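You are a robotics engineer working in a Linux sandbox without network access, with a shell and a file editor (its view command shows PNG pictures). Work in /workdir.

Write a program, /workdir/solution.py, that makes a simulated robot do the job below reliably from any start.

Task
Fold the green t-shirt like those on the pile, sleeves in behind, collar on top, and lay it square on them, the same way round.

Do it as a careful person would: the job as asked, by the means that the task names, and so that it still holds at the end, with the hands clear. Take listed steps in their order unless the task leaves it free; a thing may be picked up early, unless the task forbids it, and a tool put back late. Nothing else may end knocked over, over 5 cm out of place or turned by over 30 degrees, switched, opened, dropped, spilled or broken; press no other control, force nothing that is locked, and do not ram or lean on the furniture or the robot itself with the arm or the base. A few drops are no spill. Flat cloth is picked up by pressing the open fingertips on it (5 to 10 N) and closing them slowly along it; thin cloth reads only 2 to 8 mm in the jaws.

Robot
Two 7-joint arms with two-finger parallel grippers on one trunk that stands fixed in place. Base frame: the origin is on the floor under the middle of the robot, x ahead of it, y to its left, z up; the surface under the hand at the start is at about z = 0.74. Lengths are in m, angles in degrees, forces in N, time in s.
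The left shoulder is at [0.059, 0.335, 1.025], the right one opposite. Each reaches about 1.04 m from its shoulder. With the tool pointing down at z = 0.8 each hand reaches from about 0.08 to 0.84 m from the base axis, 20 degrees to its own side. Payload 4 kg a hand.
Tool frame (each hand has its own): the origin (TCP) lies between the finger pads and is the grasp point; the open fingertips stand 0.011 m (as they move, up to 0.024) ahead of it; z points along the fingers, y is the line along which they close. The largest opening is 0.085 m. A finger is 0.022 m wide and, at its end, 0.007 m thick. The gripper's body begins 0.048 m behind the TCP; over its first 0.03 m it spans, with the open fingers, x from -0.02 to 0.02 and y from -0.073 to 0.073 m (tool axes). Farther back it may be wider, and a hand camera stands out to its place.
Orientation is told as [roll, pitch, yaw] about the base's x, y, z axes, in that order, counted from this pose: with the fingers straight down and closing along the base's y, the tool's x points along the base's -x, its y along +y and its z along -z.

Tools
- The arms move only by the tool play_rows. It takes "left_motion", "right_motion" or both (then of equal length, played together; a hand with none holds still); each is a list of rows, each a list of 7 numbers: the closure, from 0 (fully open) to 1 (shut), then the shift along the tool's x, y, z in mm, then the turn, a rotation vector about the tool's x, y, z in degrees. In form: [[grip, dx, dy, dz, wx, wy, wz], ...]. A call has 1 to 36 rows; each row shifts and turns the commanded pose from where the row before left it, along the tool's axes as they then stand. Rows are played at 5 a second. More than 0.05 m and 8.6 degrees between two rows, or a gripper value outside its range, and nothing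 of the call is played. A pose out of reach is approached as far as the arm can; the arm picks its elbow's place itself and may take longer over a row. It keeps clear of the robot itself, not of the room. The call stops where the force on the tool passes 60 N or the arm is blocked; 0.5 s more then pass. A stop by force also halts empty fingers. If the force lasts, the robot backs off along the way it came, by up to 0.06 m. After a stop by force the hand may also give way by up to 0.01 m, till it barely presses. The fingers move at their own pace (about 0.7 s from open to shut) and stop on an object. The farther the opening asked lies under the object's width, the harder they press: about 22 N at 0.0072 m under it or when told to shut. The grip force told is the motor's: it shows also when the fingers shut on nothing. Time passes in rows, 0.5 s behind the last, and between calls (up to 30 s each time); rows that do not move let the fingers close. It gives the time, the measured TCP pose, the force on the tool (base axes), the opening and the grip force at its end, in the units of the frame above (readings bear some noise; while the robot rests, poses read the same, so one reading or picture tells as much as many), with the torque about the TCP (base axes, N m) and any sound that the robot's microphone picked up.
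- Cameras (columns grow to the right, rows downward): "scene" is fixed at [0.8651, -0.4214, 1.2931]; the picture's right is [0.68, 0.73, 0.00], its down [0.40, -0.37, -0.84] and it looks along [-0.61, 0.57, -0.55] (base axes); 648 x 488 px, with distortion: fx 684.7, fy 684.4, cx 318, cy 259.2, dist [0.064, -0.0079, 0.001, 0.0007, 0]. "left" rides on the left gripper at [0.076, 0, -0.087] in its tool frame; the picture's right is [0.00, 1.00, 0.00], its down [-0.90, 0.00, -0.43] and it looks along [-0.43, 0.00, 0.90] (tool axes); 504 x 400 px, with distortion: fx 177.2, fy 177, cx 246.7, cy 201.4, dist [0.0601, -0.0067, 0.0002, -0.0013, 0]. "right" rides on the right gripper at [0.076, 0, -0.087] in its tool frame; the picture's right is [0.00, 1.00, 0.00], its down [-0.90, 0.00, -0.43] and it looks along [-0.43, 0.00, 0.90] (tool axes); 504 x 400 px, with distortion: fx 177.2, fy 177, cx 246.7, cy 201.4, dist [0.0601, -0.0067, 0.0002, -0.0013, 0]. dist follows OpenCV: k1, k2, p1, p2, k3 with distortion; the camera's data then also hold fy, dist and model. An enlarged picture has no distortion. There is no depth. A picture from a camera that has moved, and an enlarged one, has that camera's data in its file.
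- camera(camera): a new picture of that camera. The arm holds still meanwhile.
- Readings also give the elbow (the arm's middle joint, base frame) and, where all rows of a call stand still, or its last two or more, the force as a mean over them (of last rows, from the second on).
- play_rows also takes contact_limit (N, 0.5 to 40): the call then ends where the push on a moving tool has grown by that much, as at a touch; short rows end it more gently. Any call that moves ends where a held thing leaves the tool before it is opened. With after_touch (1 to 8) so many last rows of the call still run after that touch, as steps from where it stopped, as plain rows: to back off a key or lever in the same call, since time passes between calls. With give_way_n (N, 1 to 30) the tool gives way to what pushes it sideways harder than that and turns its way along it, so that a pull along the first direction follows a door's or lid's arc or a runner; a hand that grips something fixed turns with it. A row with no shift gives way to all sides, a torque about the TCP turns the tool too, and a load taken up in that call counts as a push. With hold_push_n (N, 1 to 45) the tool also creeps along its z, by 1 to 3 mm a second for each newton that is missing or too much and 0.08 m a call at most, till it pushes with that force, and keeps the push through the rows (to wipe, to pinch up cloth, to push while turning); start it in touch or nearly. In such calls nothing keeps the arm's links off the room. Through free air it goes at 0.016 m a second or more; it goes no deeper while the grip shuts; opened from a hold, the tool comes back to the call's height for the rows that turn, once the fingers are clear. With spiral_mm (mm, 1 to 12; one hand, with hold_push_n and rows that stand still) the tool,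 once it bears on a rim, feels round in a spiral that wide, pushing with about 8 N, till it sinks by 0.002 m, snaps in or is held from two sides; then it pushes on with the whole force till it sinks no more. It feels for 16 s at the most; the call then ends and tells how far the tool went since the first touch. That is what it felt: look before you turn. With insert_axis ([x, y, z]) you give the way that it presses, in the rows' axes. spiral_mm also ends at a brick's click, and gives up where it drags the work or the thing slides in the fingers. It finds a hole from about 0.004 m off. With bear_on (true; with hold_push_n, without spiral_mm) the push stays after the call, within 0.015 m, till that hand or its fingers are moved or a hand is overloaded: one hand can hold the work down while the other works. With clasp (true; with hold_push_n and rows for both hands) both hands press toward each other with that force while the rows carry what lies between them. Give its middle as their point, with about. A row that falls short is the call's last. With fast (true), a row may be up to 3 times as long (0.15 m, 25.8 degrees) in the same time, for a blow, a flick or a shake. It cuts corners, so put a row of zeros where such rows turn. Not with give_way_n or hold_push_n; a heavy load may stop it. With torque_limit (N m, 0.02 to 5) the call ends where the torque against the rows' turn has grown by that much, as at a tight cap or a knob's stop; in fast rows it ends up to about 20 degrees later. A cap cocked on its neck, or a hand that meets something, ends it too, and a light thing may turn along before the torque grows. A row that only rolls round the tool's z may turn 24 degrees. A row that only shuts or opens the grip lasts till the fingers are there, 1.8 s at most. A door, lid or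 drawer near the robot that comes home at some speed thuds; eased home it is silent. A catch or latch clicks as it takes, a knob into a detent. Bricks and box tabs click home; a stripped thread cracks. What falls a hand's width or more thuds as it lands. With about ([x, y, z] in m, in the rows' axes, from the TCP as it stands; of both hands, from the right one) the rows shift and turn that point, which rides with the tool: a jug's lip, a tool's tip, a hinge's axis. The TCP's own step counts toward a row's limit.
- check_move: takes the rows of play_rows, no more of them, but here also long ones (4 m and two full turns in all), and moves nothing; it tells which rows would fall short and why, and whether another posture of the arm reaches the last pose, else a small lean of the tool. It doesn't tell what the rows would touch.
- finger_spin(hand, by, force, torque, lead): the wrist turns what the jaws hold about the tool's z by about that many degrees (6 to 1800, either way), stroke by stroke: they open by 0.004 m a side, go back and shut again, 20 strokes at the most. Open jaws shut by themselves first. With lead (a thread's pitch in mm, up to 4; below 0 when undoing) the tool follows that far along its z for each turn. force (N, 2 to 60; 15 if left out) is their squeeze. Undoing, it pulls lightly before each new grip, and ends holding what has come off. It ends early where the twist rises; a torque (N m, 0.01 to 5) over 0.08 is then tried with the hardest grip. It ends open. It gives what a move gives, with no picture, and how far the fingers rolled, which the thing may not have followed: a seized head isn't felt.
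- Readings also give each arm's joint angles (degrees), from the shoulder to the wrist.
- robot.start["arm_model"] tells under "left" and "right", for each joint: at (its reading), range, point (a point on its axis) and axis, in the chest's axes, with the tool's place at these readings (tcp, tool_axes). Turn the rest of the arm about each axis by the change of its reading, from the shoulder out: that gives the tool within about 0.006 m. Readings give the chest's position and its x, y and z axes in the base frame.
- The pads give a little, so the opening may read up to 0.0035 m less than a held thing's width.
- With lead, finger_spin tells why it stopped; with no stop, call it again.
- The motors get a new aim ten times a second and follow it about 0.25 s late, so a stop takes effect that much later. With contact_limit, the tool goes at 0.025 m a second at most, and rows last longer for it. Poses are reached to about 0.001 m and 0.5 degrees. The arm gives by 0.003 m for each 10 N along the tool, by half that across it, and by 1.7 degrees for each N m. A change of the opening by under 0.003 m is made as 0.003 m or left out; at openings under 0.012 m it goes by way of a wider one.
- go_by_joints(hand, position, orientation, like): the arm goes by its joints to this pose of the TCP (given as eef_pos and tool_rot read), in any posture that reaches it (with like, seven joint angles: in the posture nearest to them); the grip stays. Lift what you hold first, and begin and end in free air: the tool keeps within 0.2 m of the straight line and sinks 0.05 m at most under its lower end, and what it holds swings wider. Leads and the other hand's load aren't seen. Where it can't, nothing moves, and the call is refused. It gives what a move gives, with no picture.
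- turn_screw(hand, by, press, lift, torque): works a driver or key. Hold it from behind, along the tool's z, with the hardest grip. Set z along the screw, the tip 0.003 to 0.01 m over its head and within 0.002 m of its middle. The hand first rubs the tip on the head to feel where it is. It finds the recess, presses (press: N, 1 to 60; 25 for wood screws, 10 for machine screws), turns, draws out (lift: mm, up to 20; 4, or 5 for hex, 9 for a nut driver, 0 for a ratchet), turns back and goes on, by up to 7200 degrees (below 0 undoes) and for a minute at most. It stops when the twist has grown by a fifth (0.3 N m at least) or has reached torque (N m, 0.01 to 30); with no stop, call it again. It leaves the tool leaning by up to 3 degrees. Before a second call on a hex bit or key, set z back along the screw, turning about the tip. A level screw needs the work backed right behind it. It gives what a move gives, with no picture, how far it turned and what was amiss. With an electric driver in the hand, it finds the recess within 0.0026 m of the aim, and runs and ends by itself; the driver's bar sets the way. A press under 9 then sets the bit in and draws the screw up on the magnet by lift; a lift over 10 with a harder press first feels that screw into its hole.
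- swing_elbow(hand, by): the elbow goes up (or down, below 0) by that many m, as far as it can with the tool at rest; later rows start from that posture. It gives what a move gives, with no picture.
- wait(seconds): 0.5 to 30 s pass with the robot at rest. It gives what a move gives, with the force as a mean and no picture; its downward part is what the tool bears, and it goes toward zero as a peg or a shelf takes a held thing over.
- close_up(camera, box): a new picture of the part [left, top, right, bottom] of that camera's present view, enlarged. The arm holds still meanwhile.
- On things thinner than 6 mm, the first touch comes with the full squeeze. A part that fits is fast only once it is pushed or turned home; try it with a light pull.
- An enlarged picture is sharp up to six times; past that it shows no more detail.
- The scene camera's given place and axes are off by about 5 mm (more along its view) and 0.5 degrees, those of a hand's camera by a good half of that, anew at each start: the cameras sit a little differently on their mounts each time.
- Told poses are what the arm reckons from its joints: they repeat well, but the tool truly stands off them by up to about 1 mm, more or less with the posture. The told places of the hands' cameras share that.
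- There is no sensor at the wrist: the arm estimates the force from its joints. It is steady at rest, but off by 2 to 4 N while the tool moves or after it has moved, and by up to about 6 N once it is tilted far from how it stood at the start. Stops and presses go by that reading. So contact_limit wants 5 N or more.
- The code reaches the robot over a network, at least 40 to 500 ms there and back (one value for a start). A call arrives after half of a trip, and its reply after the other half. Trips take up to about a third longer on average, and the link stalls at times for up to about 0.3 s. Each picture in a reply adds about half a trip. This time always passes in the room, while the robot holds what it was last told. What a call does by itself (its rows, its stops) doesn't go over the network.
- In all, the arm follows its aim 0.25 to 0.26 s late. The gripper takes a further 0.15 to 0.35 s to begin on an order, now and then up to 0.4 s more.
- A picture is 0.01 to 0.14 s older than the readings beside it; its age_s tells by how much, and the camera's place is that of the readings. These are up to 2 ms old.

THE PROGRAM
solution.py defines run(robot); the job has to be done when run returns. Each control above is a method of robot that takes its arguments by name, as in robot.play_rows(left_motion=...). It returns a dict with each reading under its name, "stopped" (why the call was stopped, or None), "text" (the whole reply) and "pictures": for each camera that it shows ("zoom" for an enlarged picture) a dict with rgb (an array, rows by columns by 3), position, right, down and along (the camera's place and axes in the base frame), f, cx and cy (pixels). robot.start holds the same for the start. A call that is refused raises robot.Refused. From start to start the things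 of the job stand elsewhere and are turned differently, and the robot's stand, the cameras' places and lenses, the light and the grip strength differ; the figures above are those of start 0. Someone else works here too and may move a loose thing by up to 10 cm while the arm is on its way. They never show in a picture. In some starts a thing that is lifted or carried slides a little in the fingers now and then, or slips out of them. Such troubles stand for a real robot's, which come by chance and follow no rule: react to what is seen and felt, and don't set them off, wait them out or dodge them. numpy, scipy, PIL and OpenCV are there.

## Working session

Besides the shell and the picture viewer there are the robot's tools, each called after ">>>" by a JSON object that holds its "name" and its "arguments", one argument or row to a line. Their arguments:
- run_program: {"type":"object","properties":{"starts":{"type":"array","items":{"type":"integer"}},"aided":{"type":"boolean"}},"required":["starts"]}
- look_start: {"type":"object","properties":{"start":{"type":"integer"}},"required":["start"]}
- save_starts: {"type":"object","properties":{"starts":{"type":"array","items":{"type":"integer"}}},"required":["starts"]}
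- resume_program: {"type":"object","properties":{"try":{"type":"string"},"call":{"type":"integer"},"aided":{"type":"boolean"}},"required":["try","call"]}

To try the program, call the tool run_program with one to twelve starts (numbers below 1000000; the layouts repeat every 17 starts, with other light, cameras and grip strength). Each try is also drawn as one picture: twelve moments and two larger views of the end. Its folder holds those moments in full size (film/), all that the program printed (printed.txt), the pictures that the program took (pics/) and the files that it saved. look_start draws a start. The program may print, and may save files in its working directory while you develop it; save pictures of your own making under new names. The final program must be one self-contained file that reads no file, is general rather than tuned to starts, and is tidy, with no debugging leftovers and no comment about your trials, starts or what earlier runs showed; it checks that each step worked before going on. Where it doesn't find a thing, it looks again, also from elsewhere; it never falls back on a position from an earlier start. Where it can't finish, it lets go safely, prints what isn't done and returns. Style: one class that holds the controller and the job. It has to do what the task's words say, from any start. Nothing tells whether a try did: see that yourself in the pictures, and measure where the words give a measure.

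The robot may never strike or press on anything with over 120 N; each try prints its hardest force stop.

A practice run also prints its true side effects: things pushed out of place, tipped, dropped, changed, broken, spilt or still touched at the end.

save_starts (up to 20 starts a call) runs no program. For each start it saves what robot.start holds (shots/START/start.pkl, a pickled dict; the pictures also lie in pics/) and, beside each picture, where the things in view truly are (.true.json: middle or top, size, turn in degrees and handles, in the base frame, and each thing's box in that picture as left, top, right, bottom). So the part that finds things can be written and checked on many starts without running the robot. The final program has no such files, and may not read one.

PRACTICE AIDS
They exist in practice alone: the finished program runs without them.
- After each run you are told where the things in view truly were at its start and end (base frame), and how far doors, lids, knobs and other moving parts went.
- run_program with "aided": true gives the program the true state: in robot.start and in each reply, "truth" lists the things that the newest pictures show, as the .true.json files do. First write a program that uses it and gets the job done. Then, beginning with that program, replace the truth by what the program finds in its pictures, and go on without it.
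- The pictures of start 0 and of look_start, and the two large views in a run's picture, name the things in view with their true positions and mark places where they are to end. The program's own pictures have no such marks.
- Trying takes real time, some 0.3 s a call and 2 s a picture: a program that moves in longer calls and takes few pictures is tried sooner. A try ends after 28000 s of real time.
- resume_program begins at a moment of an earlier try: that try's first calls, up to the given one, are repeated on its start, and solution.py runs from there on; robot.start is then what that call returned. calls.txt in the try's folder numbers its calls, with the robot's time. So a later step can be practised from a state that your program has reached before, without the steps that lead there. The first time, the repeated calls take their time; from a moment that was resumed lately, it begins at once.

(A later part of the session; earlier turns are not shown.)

View /workdir/pics/m.png

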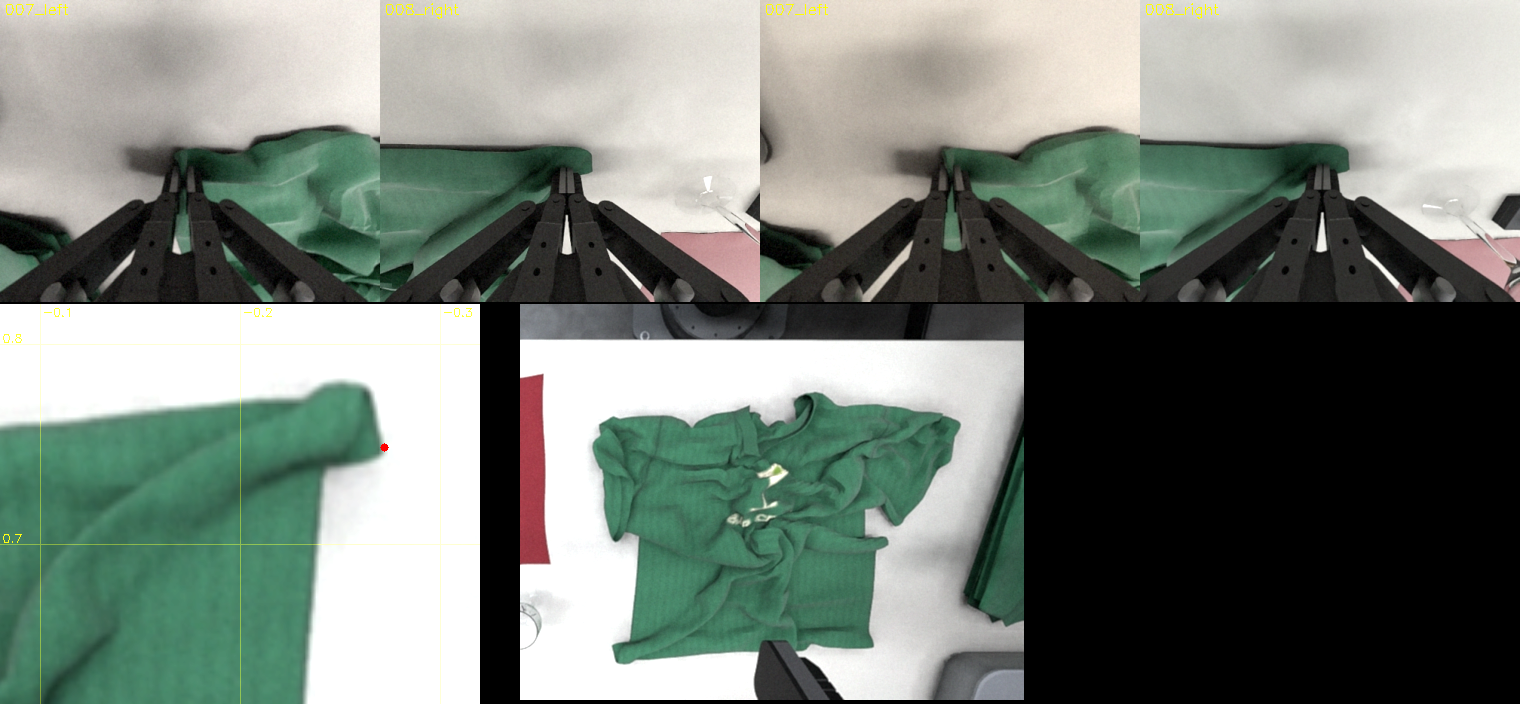

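```bash
cd /workdir && ls && ls dev runs 2>/dev/null | head -60 && cat dev/base.py
```

```text
dev
pics
runs
shots
solution.py
start0
dev:
base.py
e1.py
e2.py
e3.py
e4.py
e5.py
e6.py
e7.py
e8.py
e9.py
kin.py
mont.py
multi.py
view.py

runs:
002_start0
003_start0
004_start0
005_start0
006_start0
007_start0
008_start0
009_start0
010_start12
010_start14
010_start2
010_start7
import time, pickle
import numpy as np
import cv2
from scipy.spatial.transform import Rotation as Rot

DOWN = np.diag([-1.0, 1.0, -1.0])
HANDS = ("left", "right")
SIDE = {"left": 1.0, "right": -1.0}
T0 = time.time()

def unit(deg):
    return np.array([np.cos(np.radians(deg)), np.sin(np.radians(deg))])

def matrix(pose):
    """pose = x, y, z, yaw, lean_x, lean_y, grip"""
    lean = Rot.from_rotvec([pose[5], -pose[4], 0.0], degrees=True)
    return (lean * Rot.from_euler("z", pose[3], degrees=True)).as_matrix() @ DOWN

class Base:
    def __init__(self, robot):
        self.robot = robot
        self.state = robot.start
        self.shoulder = {h: np.array([0.059, 0.335 * SIDE[h], 1.025]) for h in HANDS}
        self.pose = {h: self.measured(h) for h in HANDS}
        for h in HANDS:
            w = self.state[h + "_grip_width"]
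            self.pose[h][6] = 1.0 if w < 0.02 else 1 - w / 0.085
        self.table = 0.741

    def rot(self, h):
        return Rot.from_euler("xyz", self.state[h + "_tool_rot"], degrees=True).as_matrix() @ DOWN

    def measured(self, h):
        R = self.rot(h)
        z = R[:, 2]
        lean = np.degrees(np.arccos(np.clip(-z[2], -1, 1))) * z[:2] / max(np.hypot(*z[:2]), 1e-9)
        flat = Rot.from_rotvec([-lean[1], lean[0], 0.0], degrees=True).as_matrix() @ R
        yaw = np.degrees(np.arctan2(-flat[1, 0], -flat[0, 0]))
        p = np.array(self.state[h + "_eef_pos"], float)
        d = p - self.shoulder[h]
        guess = np.degrees(np.arctan2(d[1], d[0])) + SIDE[h] * (180 - self.state[h + "_joint angles"][6])
        yaw += 360 * np.round((guess - yaw) / 360)
        return np.array([*p, yaw, *lean, 0.0])

    def reaches(self, h, p, lean):
        wrist = np.asarray(p) - 0.31 * matrix([0, 0, 0, 0, *lean])[:, 2] - self.shoulder[h]
        d = np.linalg.norm(wrist)
        if not 0.27 < d < 0.72:
            return False
        a, b = 0.421, 0.314
        rise = np.arcsin(wrist[2] / d) - np.arccos((b * b + d * d - a * a) / (2 * b * d))
        fore = np.array([*(np.cos(rise) * wrist[:2] / np.hypot(*wrist[:2])), np.sin(rise)])
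        return fore @ matrix([0, 0, 0, 0, *lean])[:, 2] > np.cos(np.radians(100))

    def lean(self, h, p, toward=None, least=0.0):
        d = np.asarray(p[:2]) - self.shoulder[h][:2]
        d = d / np.linalg.norm(d) if toward is None else unit(toward)
        for t in np.arange(least, 91, 2.0):
            if self.reaches(h, p, t * d):
                return t * d
        return 80 * d

    def at(self, h, xy, z, yaw=None, lean=None, grip=None):
        p = np.array([xy[0], xy[1], z])
        lean = self.lean(h, p) if lean is None else lean
        return np.array([*p, self.pose[h][3] if yaw is None else yaw, *lean, self.pose[h][6] if grip is None else grip])

    def move(self, *ways, step=0.045, **kw):
        hands = [h for h in HANDS if any(h in w for w in ways)]
        cur = {h: self.pose[h].copy() for h in hands}
        paths = {h: [] for h in hands}
        for way in ways:
            n = way.get("rows", 1)
            goal = {h: np.array(way.get(h, cur[h]), float) for h in hands}
            for h in hands:
                d = goal[h] - cur[h]
                n = max(n, int(np.ceil(np.linalg.norm(d[:3]) / way.get("step", step))), int(np.ceil(np.linalg.norm(d[3:6]) / (24 if kw.get("fast") else 8.0))))
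            for h in hands:
                paths[h] += [cur[h] + (goal[h] - cur[h]) * k / n for k in range(1, n + 1)]
            cur = goal
        for i in range(0, len(paths[hands[0]]), 36):
            rows = {}
            for h in hands:
                p, R = np.array(self.state[h + "_eef_pos"], float), self.rot(h)
                rows[h] = []
                for q in paths[h][i:i + 36]:
                    Q = matrix(q)
                    shift = R.T @ (q[:3] - p)
                    turn = Rot.from_matrix(R.T @ Q).as_rotvec(degrees=True)
                    k = 3 if kw.get("fast") else 1
                    shift *= min(1, k * 0.0495 / max(np.linalg.norm(shift), 1e-9))
                    turn *= min(1, k * 8.5 / max(np.linalg.norm(turn), 1e-9))
                    rows[h].append([float(np.clip(q[6], 0, 1)), *(shift * 1000).tolist(), *turn.tolist()])
                    p, R = p + R @ shift, R @ Rot.from_rotvec(turn, degrees=True).as_matrix()
            self.state = self.robot.play_rows(**{h + "_motion": rows[h] for h in hands}, **kw)
            for h in hands:
                want = paths[h][i:i + 36][-1]
                got = self.measured(h)
                got[6] = want[6]
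                off = np.linalg.norm(got[:3] - want[:3]) > 0.006 or "hold_push_n" in kw or self.state["stopped"]
                self.pose[h] = got if off else want.copy()
            if self.state["stopped"]:
                break
        return self.state["stopped"]

    def log(self, tag=""):
        s = self.state
        print(tag, "t=%.1f real=%.0f" % (s["time"], time.time() - T0), (s["stopped"] or "")[:90], [l[:150] for l in s["text"].split("\n") if "reach" in l or "sound" in l or "clear" in l] or "")
        for h in HANDS:
            print("   ", h[0].upper(), np.round(s[h + "_eef_pos"], 3), np.round(self.measured(h)[3:6]), "F", s[h + "_contact_force"], "w%.4f f%.0f" % (s[h + "_grip_width"], s[h + "_finger_force"]), np.round(s[h + "_joint angles"]).astype(int))
        th = self.truth()
        if th: print("    own", th["own_corners"], "neck", th["neck"], "open", th["lies_open"], "top", th["top_z"])

    def truth(self, name="green t-shirt"):
        tr = self.state.get("truth") or []
        for th in tr["things"] if isinstance(tr, dict) else tr:
            if th["name"] == name: return th

    def snap(self, cam, tag=None, box=None):
        r = self.robot.camera(camera=cam) if box is None else self.robot.close_up(camera=cam, box=box)
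        pic = r["pictures"][cam if box is None else "zoom"]
        if r.get("truth"): self.state["truth"] = r["truth"]
        if tag:
            pickle.dump({"pic": pic, "truth": r.get("truth")}, open(tag + ".pkl", "wb"))
        return pic

    def tip(self, grip, lean=(0, 0)):
        """height of the TCP over a surface that the fingertips touch"""
        ahead = 0.024 - 0.0567 + np.sqrt(0.057 ** 2 - (0.0425 * (1 - grip) - 0.006) ** 2)
        t = np.radians(np.hypot(*lean))
        return ahead * np.cos(t) + 0.010 * np.sin(t)

    def pinch(self, spots, opening=0.045, above=0.05, surface=None, push=7):
        """spots: hand -> (xy, yaw, lean)"""
        g = 1 - opening / 0.085
        z0 = self.table if surface is None else surface
        def way(dz, grip): return {h: self.at(h, xy, z0 + self.tip(grip, lean) + dz, yaw, lean, grip) for h, (xy, yaw, lean) in spots.items()}
        self.move(way(above, g), {**way(0.003, g), "step": 0.025})
        self.log("down")
        here = {h: self.pose[h].copy() for h in spots}
        ways = [{**here, "rows": 3}]
        for grip in np.linspace(g, 1, 4)[1:]:
            ways.append({h: np.r_[here[h][:6], grip] for h in spots})
        self.move(*ways, hold_push_n=push)
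        self.log("pinched")

    def release(self, hands=HANDS, opening=0.035, up=0.07):
        g = 1 - opening / 0.085
        opened = {h: np.r_[self.pose[h][:6], g] for h in hands}
        self.move(opened, {**{h: opened[h] + [0, 0, up, 0, 0, 0, 0] for h in hands}, "step": 0.025})

    def survey(self, tag, yc=-0.04, x=0.56):
        near = lambda h: 90 * SIDE[h] if abs(self.pose[h][3]) < 180 else 270 * SIDE[h]
        self.move({h: self.at(h, (x, yc + SIDE[h] * 0.2), 1.17, 90 * SIDE[h], grip=1) for h in HANDS})
        self.snap("left", tag + "_left"); self.snap("right", tag + "_right")
        self.log(tag)

    def zoom(self, cam, pic, P, half, tag=None):
        d = np.array(P) - pic["position"]
        z = d @ pic["along"]
        u, v = pic["f"] * (d @ pic["right"]) / z + pic["cx"], pic["f"] * (d @ pic["down"]) / z + pic["cy"]
        H, W = pic["rgb"].shape[:2]
        u = np.clip(u, half, W - half); v = np.clip(v, half * .8, H - half * .8)
        return self.snap(cam, tag, [int(u - half), int(v - half * .8), int(u + half), int(v + half * .8)])

    def grasp_pose(self, h, xy, closing, prefer=None):
        """yaw and lean for a pinch that closes as nearly along `closing` as the reach allows"""
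        d = np.asarray(xy) - self.shoulder[h][:2]
        az = np.degrees(np.arctan2(d[1], d[0]))
        off = (closing + 90 - az + 90) % 180 - 90
        p = [*xy, self.table + 0.025]
        best = None
        for k in np.linspace(1, 0, 10):
            toward = az + off * k
            lean = self.lean(h, p, toward)
            cost = np.hypot(*lean) + 0.6 * abs(off) * (1 - k)
            if best is None or cost < best[0]:
                best = (cost, toward, lean)
        return best[1] + SIDE[h] * 180, best[2]

    def arc(self, ends, height, land=0.012, n=10):
        start = {h: self.pose[h].copy() for h in ends}
        ways = []
        for k in range(1, n + 1):
            s = (1 - np.cos(np.pi * k / n)) / 2
            way = {}
            for h, e in ends.items():
                xy = start[h][:2] + s * (np.asarray(e) - start[h][:2])
                z = start[h][2] + land * k / n + height[h] * np.sin(np.pi * k / n)
                way[h] = self.at(h, xy, z)
            ways.append(way)
        self.move(*ways, step=0.03)

    def posture(self, h, pose, swivel=-15):
        R = matrix(pose)
        wrist = pose[:3] - 0.31 * R[:, 2] - self.shoulder[h]
        a, b, d = 0.421, 0.314, min(np.linalg.norm(wrist), 0.73)
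        az = np.degrees(np.arctan2(wrist[1], wrist[0]))
        q2 = 90 - np.degrees(np.arcsin(wrist[2] / d) + np.arccos((a * a + d * d - b * b) / (2 * a * d)))
        q4 = 180 - np.degrees(np.arccos((a * a + b * b - d * d) / (2 * a * b)))
        q6 = 180 - q2 - q4 - np.hypot(*pose[4:6])
        like = [-SIDE[h] * az, q2, swivel, q4, 0, q6, 180 + SIDE[h] * (az - pose[3])]
        rpy = Rot.from_matrix(R @ DOWN).as_euler("xyz", degrees=True)
        self.state = self.robot.go_by_joints(hand=h, position=pose[:3].tolist(), orientation=rpy.tolist(), like=[float(v) for v in like])
        self.pose[h] = np.r_[self.measured(h)[:6], self.pose[h][6]]
        print("like", np.round(like))

    def azimuth(self, h, xy):
        d = np.asarray(xy[:2]) - self.shoulder[h][:2]
        return np.degrees(np.arctan2(d[1], d[0]))
```

```bash
cd /workdir && for f in e4 e5 e6 e7 e8 e9; do echo "#### $f"; cat dev/$f.py; done; cat dev/view.py dev/multi.py dev/mont.py dev/kin.py
```

```text
#### e4
def run(robot):
    b = Base(robot)
    B, A = [np.array(c[:2]) for c in b.truth()["own_corners"][:2]]
    A = A + [-0.008, -0.018]; B = B + [-0.002, 0.022]
    spots = {"left": (A, 90, (0, 0)), "right": (B, -270, (0, 0))}
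    b.move({h: b.at(h, s[0], 0.95, s[1], s[2], 0.45) for h, s in spots.items()})
    b.pinch(spots)
    def hem(c, z, ang, w, yaw):
        d = unit(90 + ang) * w / 2
        return {"left": b.at("left", np.array(c) + d, z, yaw[0] + ang), "right": b.at("right", np.array(c) - d, z, yaw[1] + ang)}
    y1 = (90, -270)
    b.move({**hem((A + B) / 2, 0.82, 0, np.linalg.norm(A - B), y1), "step": 0.02}, hem((0.6, -0.05), 1.1, 0, 0.43, y1), hem((0.56, -0.02), 1.40, 0, 0.44, y1))
    b.log("up")
    b.move(*[hem((0.56, -0.02 + a / 90 * 0.17), 1.40, a, 0.44, y1) for a in (15, 30, 45, 60, 75, 90)])
    b.log("turned")
    b.snap("scene")
    b.move(hem((0.56, 0.2), 1.3, 90, 0.44, y1), hem((0.56, 0.15), 0.95, 90, 0.44, y1), hem((0.56, -0.03), 0.785, 90, 0.44, y1), hem((0.56, -0.06), 0.775, 90, 0.44, y1))
    b.log("laid")
    b.release()
    b.move({h: b.at(h, (0.5, 0.22 * SIDE[h]), 1.0) for h in HANDS})
    b.survey("a")
#### e5
def run(robot):
    b = Base(robot)
    B, A = [np.array(c[:2]) for c in b.truth()["own_corners"][:2]]
    print(A, B)
    pL = B + [-0.012, 0.0]; pR = A + [0.012, 0.008]
    spots = {"left": (pL, 125, b.lean("left", [*pL, 0.766], toward=-55)), "right": (pR, -270, (0, 0))}
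    print(spots)
    b.move({"left": b.at("left", (0.65, 0.15), 0.95, 125, None, 0.5), "right": b.at("right", (0.4, -0.2), 0.95, -270, None, 0.5)})
    b.pinch(spots, opening=0.04)
    b.snap("left"); b.snap("right")
    def hem(c, z, ang, w, yaw):
        d = unit(90 + ang) * w / 2
        return {"left": b.at("left", np.array(c) + d, z, yaw[0] + ang), "right": b.at("right", np.array(c) - d, z, yaw[1] + ang)}
    y1 = (205, -180)
    b.move({**hem((pL + pR) / 2, 0.82, -90, 0.45, y1), "step": 0.02}, hem((0.55, 0.06), 1.1, -90, 0.45, y1), hem((0.55, 0.08), 1.40, -90, 0.45, y1),
           *[hem((0.55 - 0.2 * (1 + a / 90), -0.04 - a / 90 * 0.12), 1.41, a, 0.45, y1) for a in (-75, -60, -45, -30, -15, 0)])
    b.log("turned")
    b.move(hem((0.30, -0.04), 1.40, 0, 0.46, y1))
    b.log("ready")
    b.snap("scene"); b.snap("right")
    b.move(hem((0.30, -0.04), 1.35, 0, 0.46, y1), hem((0.6, -0.04), 1.06, 0, 0.46, y1), hem((0.86, -0.04), 0.80, 0, 0.46, y1), hem((0.91, -0.04), 0.775, 0, 0.46, y1))
    b.log("laid")
    b.release()
    b.survey("a")
    b.snap("left", "z_left", [0, 0, 252, 200]); b.snap("right", "z_right", [252, 0, 504, 200])
#### e6
def run(robot):
    b = Base(robot)
    pl = b.snap("left"); b.zoom("left", pl, [0.45, 0.2, 0.745], 55)
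    pr = b.snap("right"); b.zoom("right", pr, [0.45, -0.28, 0.745], 55)
    def fold(pts, line):
        spots = {h: (np.array(p), *b.grasp_pose(h, p, 90)) for h, p in pts.items()}
        print(spots)
        b.move({h: b.at(h, s[0], 0.9, s[1], None, 0.5) for h, s in spots.items()})
        b.pinch(spots, opening=0.04)
        b.arc({h: (p[0], 2 * line - p[1]) for h, p in pts.items()}, {h: 0.65 * abs(p[1] - line) for h, p in pts.items()})
        b.log("folded")
        b.release()
    fold({"left": (0.895, 0.19), "right": (0.395, 0.235)}, 0.098)
    b.move({"left": b.at("left", (0.65, 0.2), 1.0), "right": b.at("right", (0.45, -0.15), 1.0)})
    b.survey("a")
    fold({"right": (0.915, -0.268), "left": (0.408, -0.315)}, -0.182)
    b.move({"left": b.at("left", (0.45, 0.1), 1.0), "right": b.at("right", (0.65, -0.25), 1.0)})
    b.survey("b")
#### e7
def run(robot):
    b = Base(robot)
    pR, pL, line = (0.915, -0.245), (0.408, -0.315), -0.175
    az = b.azimuth("left", pL)
    spots = {"right": (np.array(pR), *b.grasp_pose("right", pR, 90)), "left": (np.array(pL), az + 180, 40 * unit(az))}
    b.posture("right", b.at("right", (0.8, -0.28), 0.9, spots["right"][1], (30, 0)), -30)
    b.log("R")
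    b.posture("left", b.at("left", (0.4, -0.15), 0.88, spots["left"][1], spots["left"][2]))
    b.log("L")
    b.pinch(spots, opening=0.035)
    pts = {"right": pR, "left": pL}
    start = {h: b.pose[h].copy() for h in HANDS}
    ways = []
    n = 10
    for k in range(1, n + 1):
        s = (1 - np.cos(np.pi * k / n)) / 2
        way = {}
        for h in HANDS:
            r = line - pts[h][1]
            xy = start[h][:2] + [0, 2 * r * s]
            z = start[h][2] + 0.012 * k / n + 0.65 * r * np.sin(np.pi * k / n)
            way[h] = b.at(h, xy, z, lean=None if h == "right" else start[h][4:6] * (1 - k / n))
        ways.append(way)
    b.move(*ways, step=0.03)
    b.log("folded")
    b.release()
    b.move({"left": b.at("left", (0.45, 0.1), 1.0), "right": b.at("right", (0.65, -0.25), 1.0)})
    b.survey("b")
    # hem
    pts = {"left": (0.922, 0.075), "right": (0.93, -0.165)}
    spots = {h: (np.array(p), *b.grasp_pose(h, p, 90)) for h, p in pts.items()}
    b.move({h: b.at(h, s[0] - [0.05, 0], 0.9, s[1], None, 0.5) for h, s in spots.items()})
    b.pinch(spots, opening=0.04)
    start = {h: b.pose[h].copy() for h in HANDS}
    ways = []
    n = 14
    line = 0.667
    for k in range(1, n + 1):
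        s = (1 - np.cos(np.pi * k / n)) / 2
        way = {}
        for h in HANDS:
            r = pts[h][0] - line
            xy = start[h][:2] + [-2 * r * s, SIDE[h] * 0.015 * k / n]
            z = start[h][2] + 0.02 * k / n + 0.6 * r * np.sin(np.pi * k / n)
            way[h] = b.at(h, xy, z, lean=start[h][4:6])
        ways.append(way)
    b.move(*ways, step=0.04)
    b.log("hem")
    b.release()
    b.survey("c")
#### e8
def run(robot):
    b = Base(robot)
    pts = {"left": (0.638, 0.083), "right": (0.642, -0.143)}
    spots = {"left": (np.array(pts["left"]), 90, (0, 0)), "right": (np.array(pts["right"]), -270, (0, 0))}
    for h in ("right", "left"):
        b.posture(h, b.at(h, (0.6, pts[h][1] + 0.08 * SIDE[h]), 0.9, spots[h][1], (0, 0)))
    b.pinch(spots, opening=0.05, above=0.06)
    w = 0.228
    def bar(x, y, z, **k):
        return {"left": b.at("left", (x, y + w / 2), z), "right": b.at("right", (x, y - w / 2), z), **k}
    b.move(bar(0.635, -0.03, 0.81, step=0.015), bar(0.55, -0.03, 0.98), bar(0.42, -0.03, 1.12), bar(0.42, -0.03, 1.19))
    b.log("up"); b.snap("scene")
    b.move(bar(0.55, 0.2, 1.19, step=0.03), bar(0.70, 0.426, 1.19, step=0.025), bar(0.72, 0.426, 1.18, rows=5))
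    b.log("over"); b.snap("scene"); b.snap("left"); b.snap("right")
    b.move(bar(0.72, 0.426, 1.13, step=0.02), bar(0.55, 0.426, 0.97, step=0.03), bar(0.40, 0.426, 0.84, step=0.03), bar(0.345, 0.426, 0.812, step=0.015))
    b.log("laid"); b.snap("scene")
    b.release(opening=0.04)
    b.move({"right": b.at("right", (0.45, -0.1), 1.0), "left": b.at("left", (0.45, 0.45), 1.0)})
    b.move({"left": b.at("left", (0.52, 0.42), 1.15, 90)})
    b.snap("left", "d_left"); b.snap("scene")
    b.log("end")
#### e9
def run(robot):
    b = Base(robot)
    b.snap("left")
    th = b.truth()
    B, A = [np.array(c[:2]) for c in th["own_corners"][:2]]
    tr = b.state["truth"]; tr = tr["things"] if isinstance(tr, dict) else tr
    pile = max([t for t in tr if "folded" in t["name"]], key=lambda t: t["centre"][2])["centre"]
    edge = pile[0] - 0.218
    u = (A - B) / np.linalg.norm(A - B); n = np.array([u[1], -u[0]])
    ang = np.degrees(np.arctan2(u[1], u[0]))
    pts = {"left": A - 0.004 * u - 0.010 * n, "right": B + 0.008 * u - 0.002 * n}
    spots = {h: (p, *b.grasp_pose(h, p, ang)) for h, p in pts.items()}
    b.move({h: b.at(h, s[0], 0.95, s[1], s[2], 0.5) for h, s in spots.items()})
    b.pinch(spots, opening=0.04)
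    b.snap("left"); b.snap("right")
    y1 = [spots[h][1] - (ang - 90) for h in HANDS]
    def hem(c, z, ang, w, **k):
        d = unit(90 + ang) * w / 2
        return {"left": b.at("left", np.array(c) + d, z, y1[0] + ang), "right": b.at("right", np.array(c) - d, z, y1[1] + ang), **k}
    c = (pts["left"] + pts["right"]) / 2
    xc = edge + 0.305
    y0 = min(pile[1] - 0.143 - 0.04, 0.14)
    W = 0.455
    b.move(hem(c, 0.82, ang - 90, np.linalg.norm(pts["left"] - pts["right"]), step=0.02), hem(c - [0.1, 0], 1.1, 0, 0.43), hem((xc - 0.03, c[1]), 1.42, 0, W))
    b.log("up")
    b.move(*[hem((xc - 0.03 + 0.03 * a / 90, c[1] + a / 90 * (y0 - c[1])), 1.42, a, W) for a in (15, 30, 45, 60, 75, 90)], hem((xc, y0), 1.41, 90, W, rows=4))
    b.log("turned")
    b.move(hem((xc, y0), 1.37, 90, W), hem((xc, y0 - 0.39), 1.0, 90, W), hem((xc, y0 - 0.33), 1.0, 90, W, step=0.02), hem((xc, y0 - 0.14), 0.83, 90, W), hem((xc, y0 - 0.085), 0.785, 90, W, step=0.02))
    b.log("laid")
    b.release()
    b.move({h: b.at(h, (0.5, 0.2 * SIDE[h]), 1.0) for h in HANDS})
    b.survey("a", yc=-0.03, x=xc)
import numpy as np, cv2, pickle, sys
def project(pic, P):
    d = np.asarray(P, float) - pic['position']
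    z = d @ pic['along']; x = d @ pic['right'] / z; y = d @ pic['down'] / z
    ok = z > 0.01
    if 'dist' in pic:
        k1,k2,p1,p2,k3 = pic['dist']; r2 = x*x+y*y
        ok = ok & (r2 < 3.6)
        s = 1+k1*r2+k2*r2*r2+k3*r2**3
        x, y = x*s+2*p1*x*y+p2*(r2+2*x*x), y*s+p1*(r2+2*y*y)+2*p2*x*y
    u = pic['f']*x+pic['cx']; v = pic.get('fy',pic['f'])*y+pic['cy']
    return np.where(ok,u,-1), np.where(ok,v,-1)
def ortho(pic, z=0.742, xr=(0.1,1.15), yr=(-0.8,0.8), res=0.0015, grid=True):
    xs = np.arange(xr[1], xr[0], -res); ys = np.arange(yr[1], yr[0], -res)
    X,Y = np.meshgrid(xs, ys, indexing='ij')
    u,v = project(pic, np.stack([X,Y,np.full_like(X,z)],-1))
    im = cv2.remap(np.ascontiguousarray(pic['rgb'][...,::-1]), u.astype('f4'), v.astype('f4'), cv2.INTER_LINEAR)
    if grid: drawgrid(im,xr,yr,res)
    return im
def drawgrid(im,xr,yr,res):
    o=im.copy()
    for x in np.arange(np.ceil(xr[0]*10),xr[1]*10):
        r=int(round((xr[1]-x/10)/res)); cv2.line(o,(0,r),(im.shape[1],r),(0,255,255),1); cv2.putText(im,'%.1f'%(x/10),(2,r-2),0,.4,(0,255,255),1)
    for y in np.arange(np.ceil(yr[0]*10),yr[1]*10):
        c=int(round((yr[1]-y/10)/res)); cv2.line(o,(c,0),(c,im.shape[0]),(0,255,255),1); cv2.putText(im,'%.1f'%(y/10),(c+2,12),0,.4,(0,255,255),1)
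    im[:]=cv2.addWeighted(im,.8,o,.2,0)
def load(p): return pickle.load(open(p,'rb'))['pic']
def both(run, tag, xr=(0.15,1.05), yr=(-0.5,0.65), res=0.0013, z=0.745, grid=True):
    """stitch: each pixel from the camera that sees it best"""
    import os
    xs = np.arange(xr[1], xr[0], -res); ys = np.arange(yr[1], yr[0], -res)
    X,Y = np.meshgrid(xs, ys, indexing='ij'); P=np.stack([X,Y,np.full_like(X,z)],-1)
    best=np.full(X.shape,1e9); out=np.zeros(X.shape+(3,),'u1')
    for c in ('left','right'):
        f=f'/workdir/runs/{run}/{tag}_{c}.pkl'
        if not os.path.exists(f): continue
        pic=load(f); u,v=project(pic,P); im=ortho(pic,z,xr,yr,res,False)
        m=np.percentile(pic['rgb'],97); im=np.clip((im/max(m,50.))**0.8*235,0,255).astype('u1')
        H,W=pic['rgb'].shape[:2]
        cost=np.linalg.norm(P[...,:2]-pic['position'][:2],axis=-1)+10*(v>215+np.abs(u-pic['cx'])*0.55)+100*((u<0)|(u>W-1)|(v<0)|(v>H-1))
        s=cost<best; out[s]=im[s]; best[s]=cost[s]
    if grid: drawgrid(out,xr,yr,res)
    cv2.putText(out,run+' '+tag,(30,32),0,.6,(255,255,255),2)
    return out
if __name__=='__main__':
    run=sys.argv[1]; tags=sys.argv[2:]
    res=0.0013 if len(tags)==1 else 0.0017 if len(tags)<=4 else 0.0024
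    ims=[both(run,t,res=res) for t in tags]; cols=1 if len(ims)==1 else 2 if len(ims)<=4 else 3
    while len(ims)%cols: ims.append(ims[0]*0)
    cv2.imwrite('/workdir/pics/o.png',np.vstack([np.hstack(ims[k:k+cols]) for k in range(0,len(ims),cols)]))
import sys; sys.path.insert(0,'/workdir/dev')
from view import *
import glob, os
n=int(sys.argv[1]); tags=sys.argv[2:]
runs=sorted(os.listdir('/workdir/runs'))[-n:]
N=n*len(tags); res=0.0016 if N<=4 else 0.002 if N<=9 else 0.0026
ims=[both(r,t,xr=(0.15,0.97),yr=(-0.45,0.55),res=res) for r in runs for t in tags]
cols=len(tags) if len(tags)>1 else 2 if N<=4 else 3 if N<=9 else 4
while len(ims)%cols: ims.append(ims[0]*0)
cv2.imwrite('/workdir/pics/o.png',np.vstack([np.hstack(ims[k:k+cols]) for k in range(0,len(ims),cols)]))
import sys, cv2, numpy as np, glob, os
def mont(files, cols=3, w=500, out='/workdir/pics/m.png'):
    ims=[]
    for f in files:
        im=cv2.imread(f); h=int(w*0.8)
        s=min(w/im.shape[1],h/im.shape[0]); im=cv2.resize(im,None,fx=s,fy=s,interpolation=cv2.INTER_AREA)
        m=np.percentile(im,99); im=np.clip((im/max(m,60.))**0.8*245,0,255).astype('u1')
        o=np.zeros((h,w,3),'u1'); o[:im.shape[0],:im.shape[1]]=im[:h,:w]
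        cv2.putText(o,os.path.basename(f)[:-4],(4,14),0,.5,(0,255,255),1); ims.append(o)
    while len(ims)%cols: ims.append(ims[0]*0)
    cv2.imwrite(out,np.vstack([np.hstack(ims[k:k+cols]) for k in range(0,len(ims),cols)]))
if __name__=='__main__':
    mont(sys.argv[3:], int(sys.argv[1]), int(sys.argv[2]))
import numpy as np, pickle
from scipy.spatial.transform import Rotation as Rot
from scipy.optimize import least_squares
S=pickle.load(open('/workdir/shots/0/start.pkl','rb'))
DOWN=np.diag([-1.,1,-1])
def ori(r=0,p=0,y=0): return Rot.from_euler('xyz',[r,p,y],degrees=True).as_matrix()@DOWN
def fk(h,q):
    m=S['arm_model'][h]; R=np.eye(3); t=np.array(S['chest position'],float); pts=[]
    for i in range(7):
        a=np.array(m['axis'][i]); a=a/np.linalg.norm(a); p=np.array(m['point'][i])
        pts.append(R@p+t)
        Q=Rot.from_rotvec(a*np.radians(q[i]-m['at'][i])).as_matrix()
        t=t+R@(p-Q@p); R=R@Q
    return R@np.array(m['tcp'])+t, R@np.array(m['tool_axes']).T, np.array(pts)
def ik(h,p,R,q0=None):
    m=S['arm_model'][h]; rg=np.array(m['range']); q0=np.array(m['at']) if q0 is None else np.array(q0,float)
    def f(q):
        a,B,_=fk(h,q); return np.r_[(a-p)*100,Rot.from_matrix(R.T@B).as_rotvec()*20,(q-q0)*0.0005]
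    r=least_squares(f,np.clip(q0,rg[:,0]+.1,rg[:,1]-.1),bounds=(rg[:,0],rg[:,1]))
    e=f(r.x); return r.x.round(0), round(np.linalg.norm(e[:3])*10,1), round(np.degrees(np.linalg.norm(e[3:6])/20),1)
def chain(h,q):
    p,R,pts=fk(h,q)
    return np.array([pts[1],pts[3],pts[5],p])
def segd(a,b,c,d):
    s=np.linspace(0,1,30)[:,None]; A=a+s*(b-a); B=c+s*(d-c)
    return np.linalg.norm(A[:,None]-B[None],axis=-1).min()
def clear(ql,qr):
    L,R=chain('left',ql),chain('right',qr)
    return np.array([[segd(L[i],L[i+1],R[j],R[j+1]) for j in range(3)] for i in range(3)]).round(3)
```

View /workdir/start0/pics/000_scene.png

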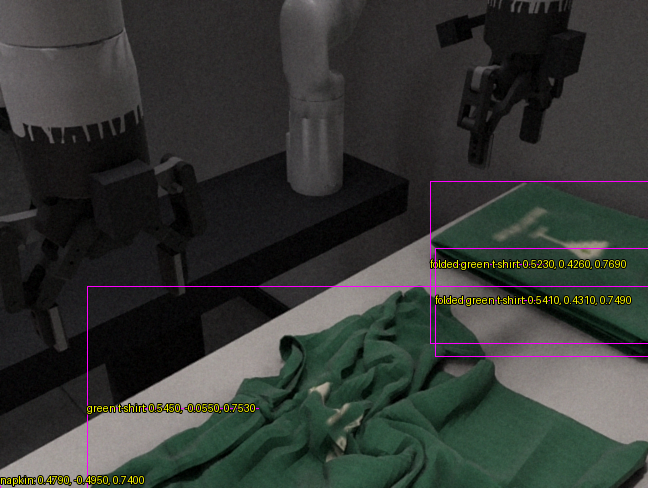

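```bash
cd /workdir && ls runs/009_start0 runs/008_start0 runs/006_start0 runs/010_start2; cat shots/0/pics/000_scene.true.json | head -c 3000; python3 dev/view.py 008_start0 b c
```

```text
runs/006_start0:
a_left.pkl
a_right.pkl
calls.txt
film
film.png
pics
printed.txt
solution.py
z_left.pkl
z_right.pkl

runs/008_start0:
b_left.pkl
b_right.pkl
c_left.pkl
c_right.pkl
calls.txt
film
film.png
pics
printed.txt
solution.py

runs/009_start0:
calls.txt
d_left.pkl
film
film.png
pics
printed.txt
solution.py

runs/010_start2:
a_left.pkl
a_right.pkl
calls.txt
film
film.png
pics
printed.txt
solution.py
{"time_s": 0.0, "things": [{"name": "green t-shirt", "centre": [0.545, -0.055, 0.753], "corners": [[0.407, 0.196, 0.762], [0.409, -0.287, 0.756], [0.768, -0.266, 0.757], [0.739, 0.151, 0.766]], "top_z": 0.79, "own_corners": [[0.748, -0.272, 0.742], [0.734, 0.151, 0.741], [0.41, 0.195, 0.751], [0.444, -0.291, 0.777]], "lies_open": 0.45, "neck": [0.408, -0.049, 0.742], "box": [87, 286, 651, 525]}, {"name": "small martini glass", "centre": [0.667, -0.395, 0.796], "size": [0.058, 0.055, 0.112], "yaw": 90.0, "tilt": 0, "foot_top_z": [0.74, 0.852]}, {"name": "folded green t-shirt", "centre": [0.523, 0.426, 0.769], "size": [0.286, 0.372, 0.02], "yaw": -89.0, "tilt": 0, "foot_top_z": [0.76, 0.779], "box": [430, 181, 669, 343]}, {"name": "napkin", "centre": [0.479, -0.495, 0.74], "corners": [[0.345, -0.359, 0.741], [0.341, -0.619, 0.742], [0.604, -0.626, 0.741], [0.608, -0.366, 0.741]], "top_z": 0.742, "own_corners": [[0.345, -0.359, 0.741], [0.341, -0.619, 0.742], [0.604, -0.626, 0.741], [0.608, -0.366, 0.741]], "lies_open": 1.0, "box": [-35, 510, -9, 525]}, {"name": "folded green t-shirt", "centre": [0.541, 0.431, 0.749], "size": [0.286, 0.372, 0.02], "yaw": -91.0, "tilt": 0, "foot_top_z":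 [0.736, 0.762], "box": [435, 248, 669, 356]}, {"name": "carafe stopper", "centre": [0.66, -0.468, 0.758], "size": [0.022, 0.022, 0.024], "yaw": 90.0, "tilt": 0, "foot_top_z": [0.746, 0.77]}, {"name": "small holder", "centre": [0.66, -0.496, 0.746], "size": [0.1, 0.036, 0.012], "yaw": -90.0, "tilt": 0, "foot_top_z": [0.74, 0.752]}, {"name": "atomiser cap", "centre": [0.66, -0.522, 0.764], "size": [0.021, 0.021, 0.024], "yaw": 90.0, "tilt": 0, "foot_top_z": [0.752, 0.776]}]}
```

View /workdir/pics/o.png

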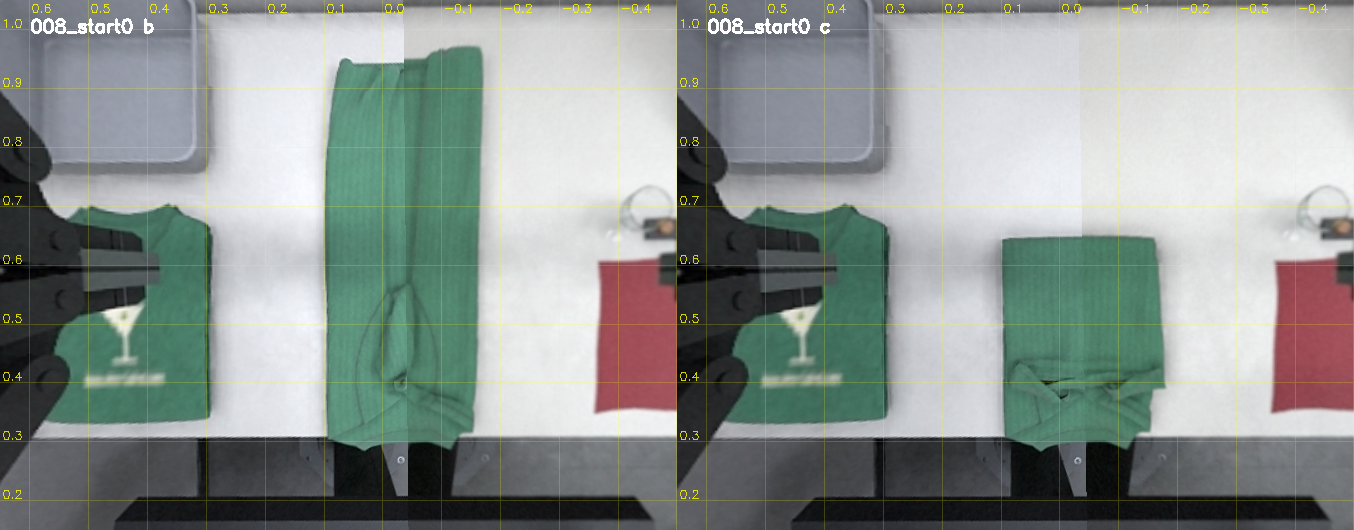

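View /workdir/runs/009_start0/film.png

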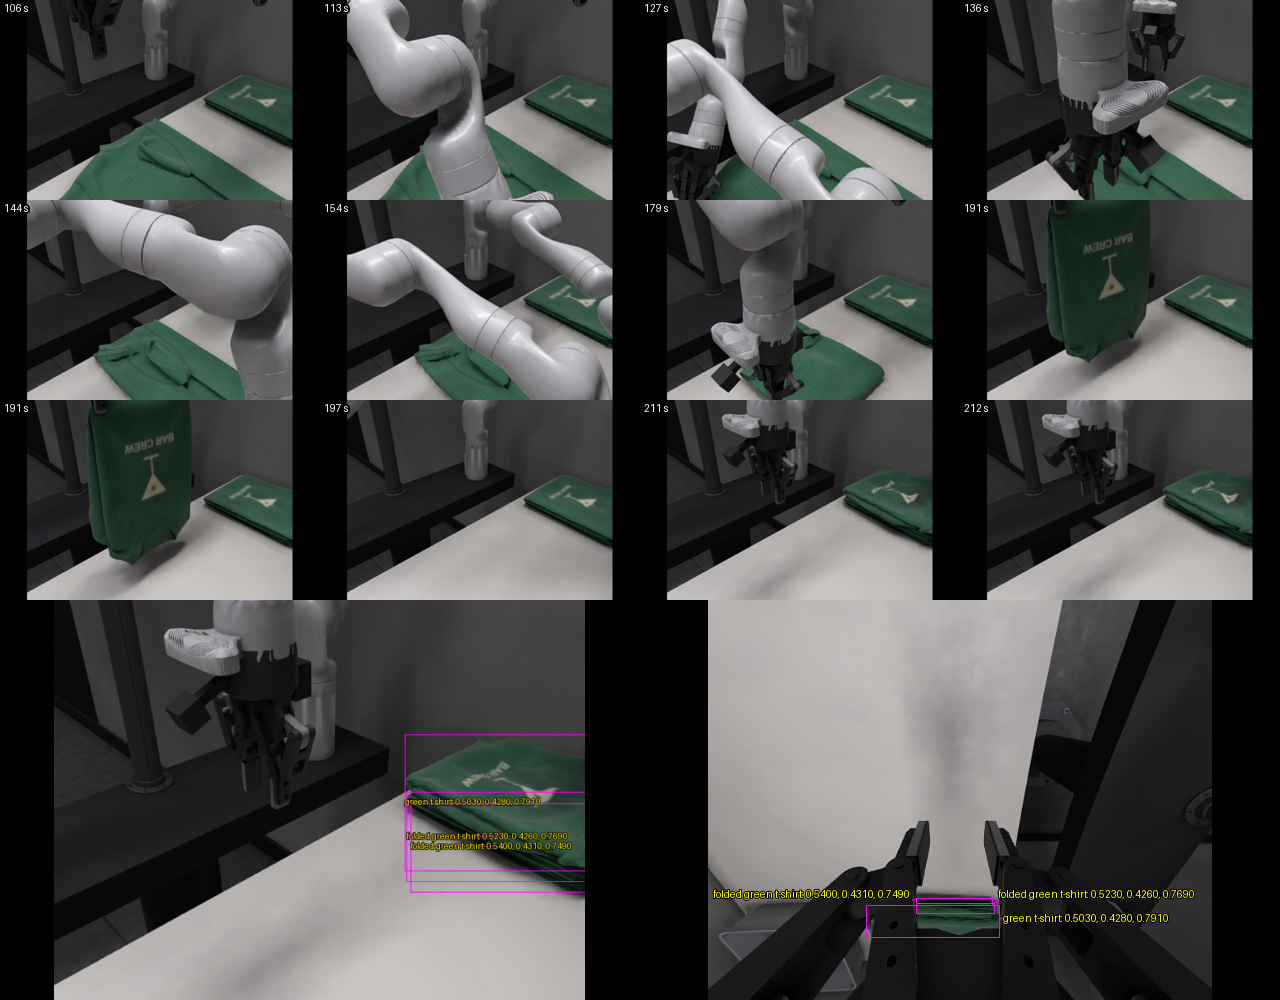

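```bash
cd /workdir && ls runs/009_start0/pics/*.png; tail -22 runs/009_start0/calls.txt | cut -c1-150; python3 dev/mont.py 3 500 $(ls runs/009_start0/pics/*.png | tail -6)
```

```text
runs/009_start0/pics/085_right.png
runs/009_start0/pics/093_scene.png
runs/009_start0/pics/095_scene.png
runs/009_start0/pics/096_left.png
runs/009_start0/pics/097_right.png
runs/009_start0/pics/099_scene.png
runs/009_start0/pics/103_left.png
runs/009_start0/pics/104_scene.png
53 163.8 s play_rows
54 165.4 s play_rows
55 170.0 s play_rows
56 170.2 s camera
57 170.5 s camera
58 179.1 s go_by_joints
59 181.6 s go_by_joints
60 183.6 s play_rows
61 187.1 s play_rows
62 190.8 s play_rows
63 190.9 s camera
64 196.8 s play_rows
65 196.9 s camera
66 197.3 s camera
67 197.6 s camera
68 203.0 s play_rows
69 203.2 s camera
70 205.9 s play_rows
71 209.5 s play_rows
72 211.0 s play_rows
73 211.2 s camera
74 211.5 s camera
```

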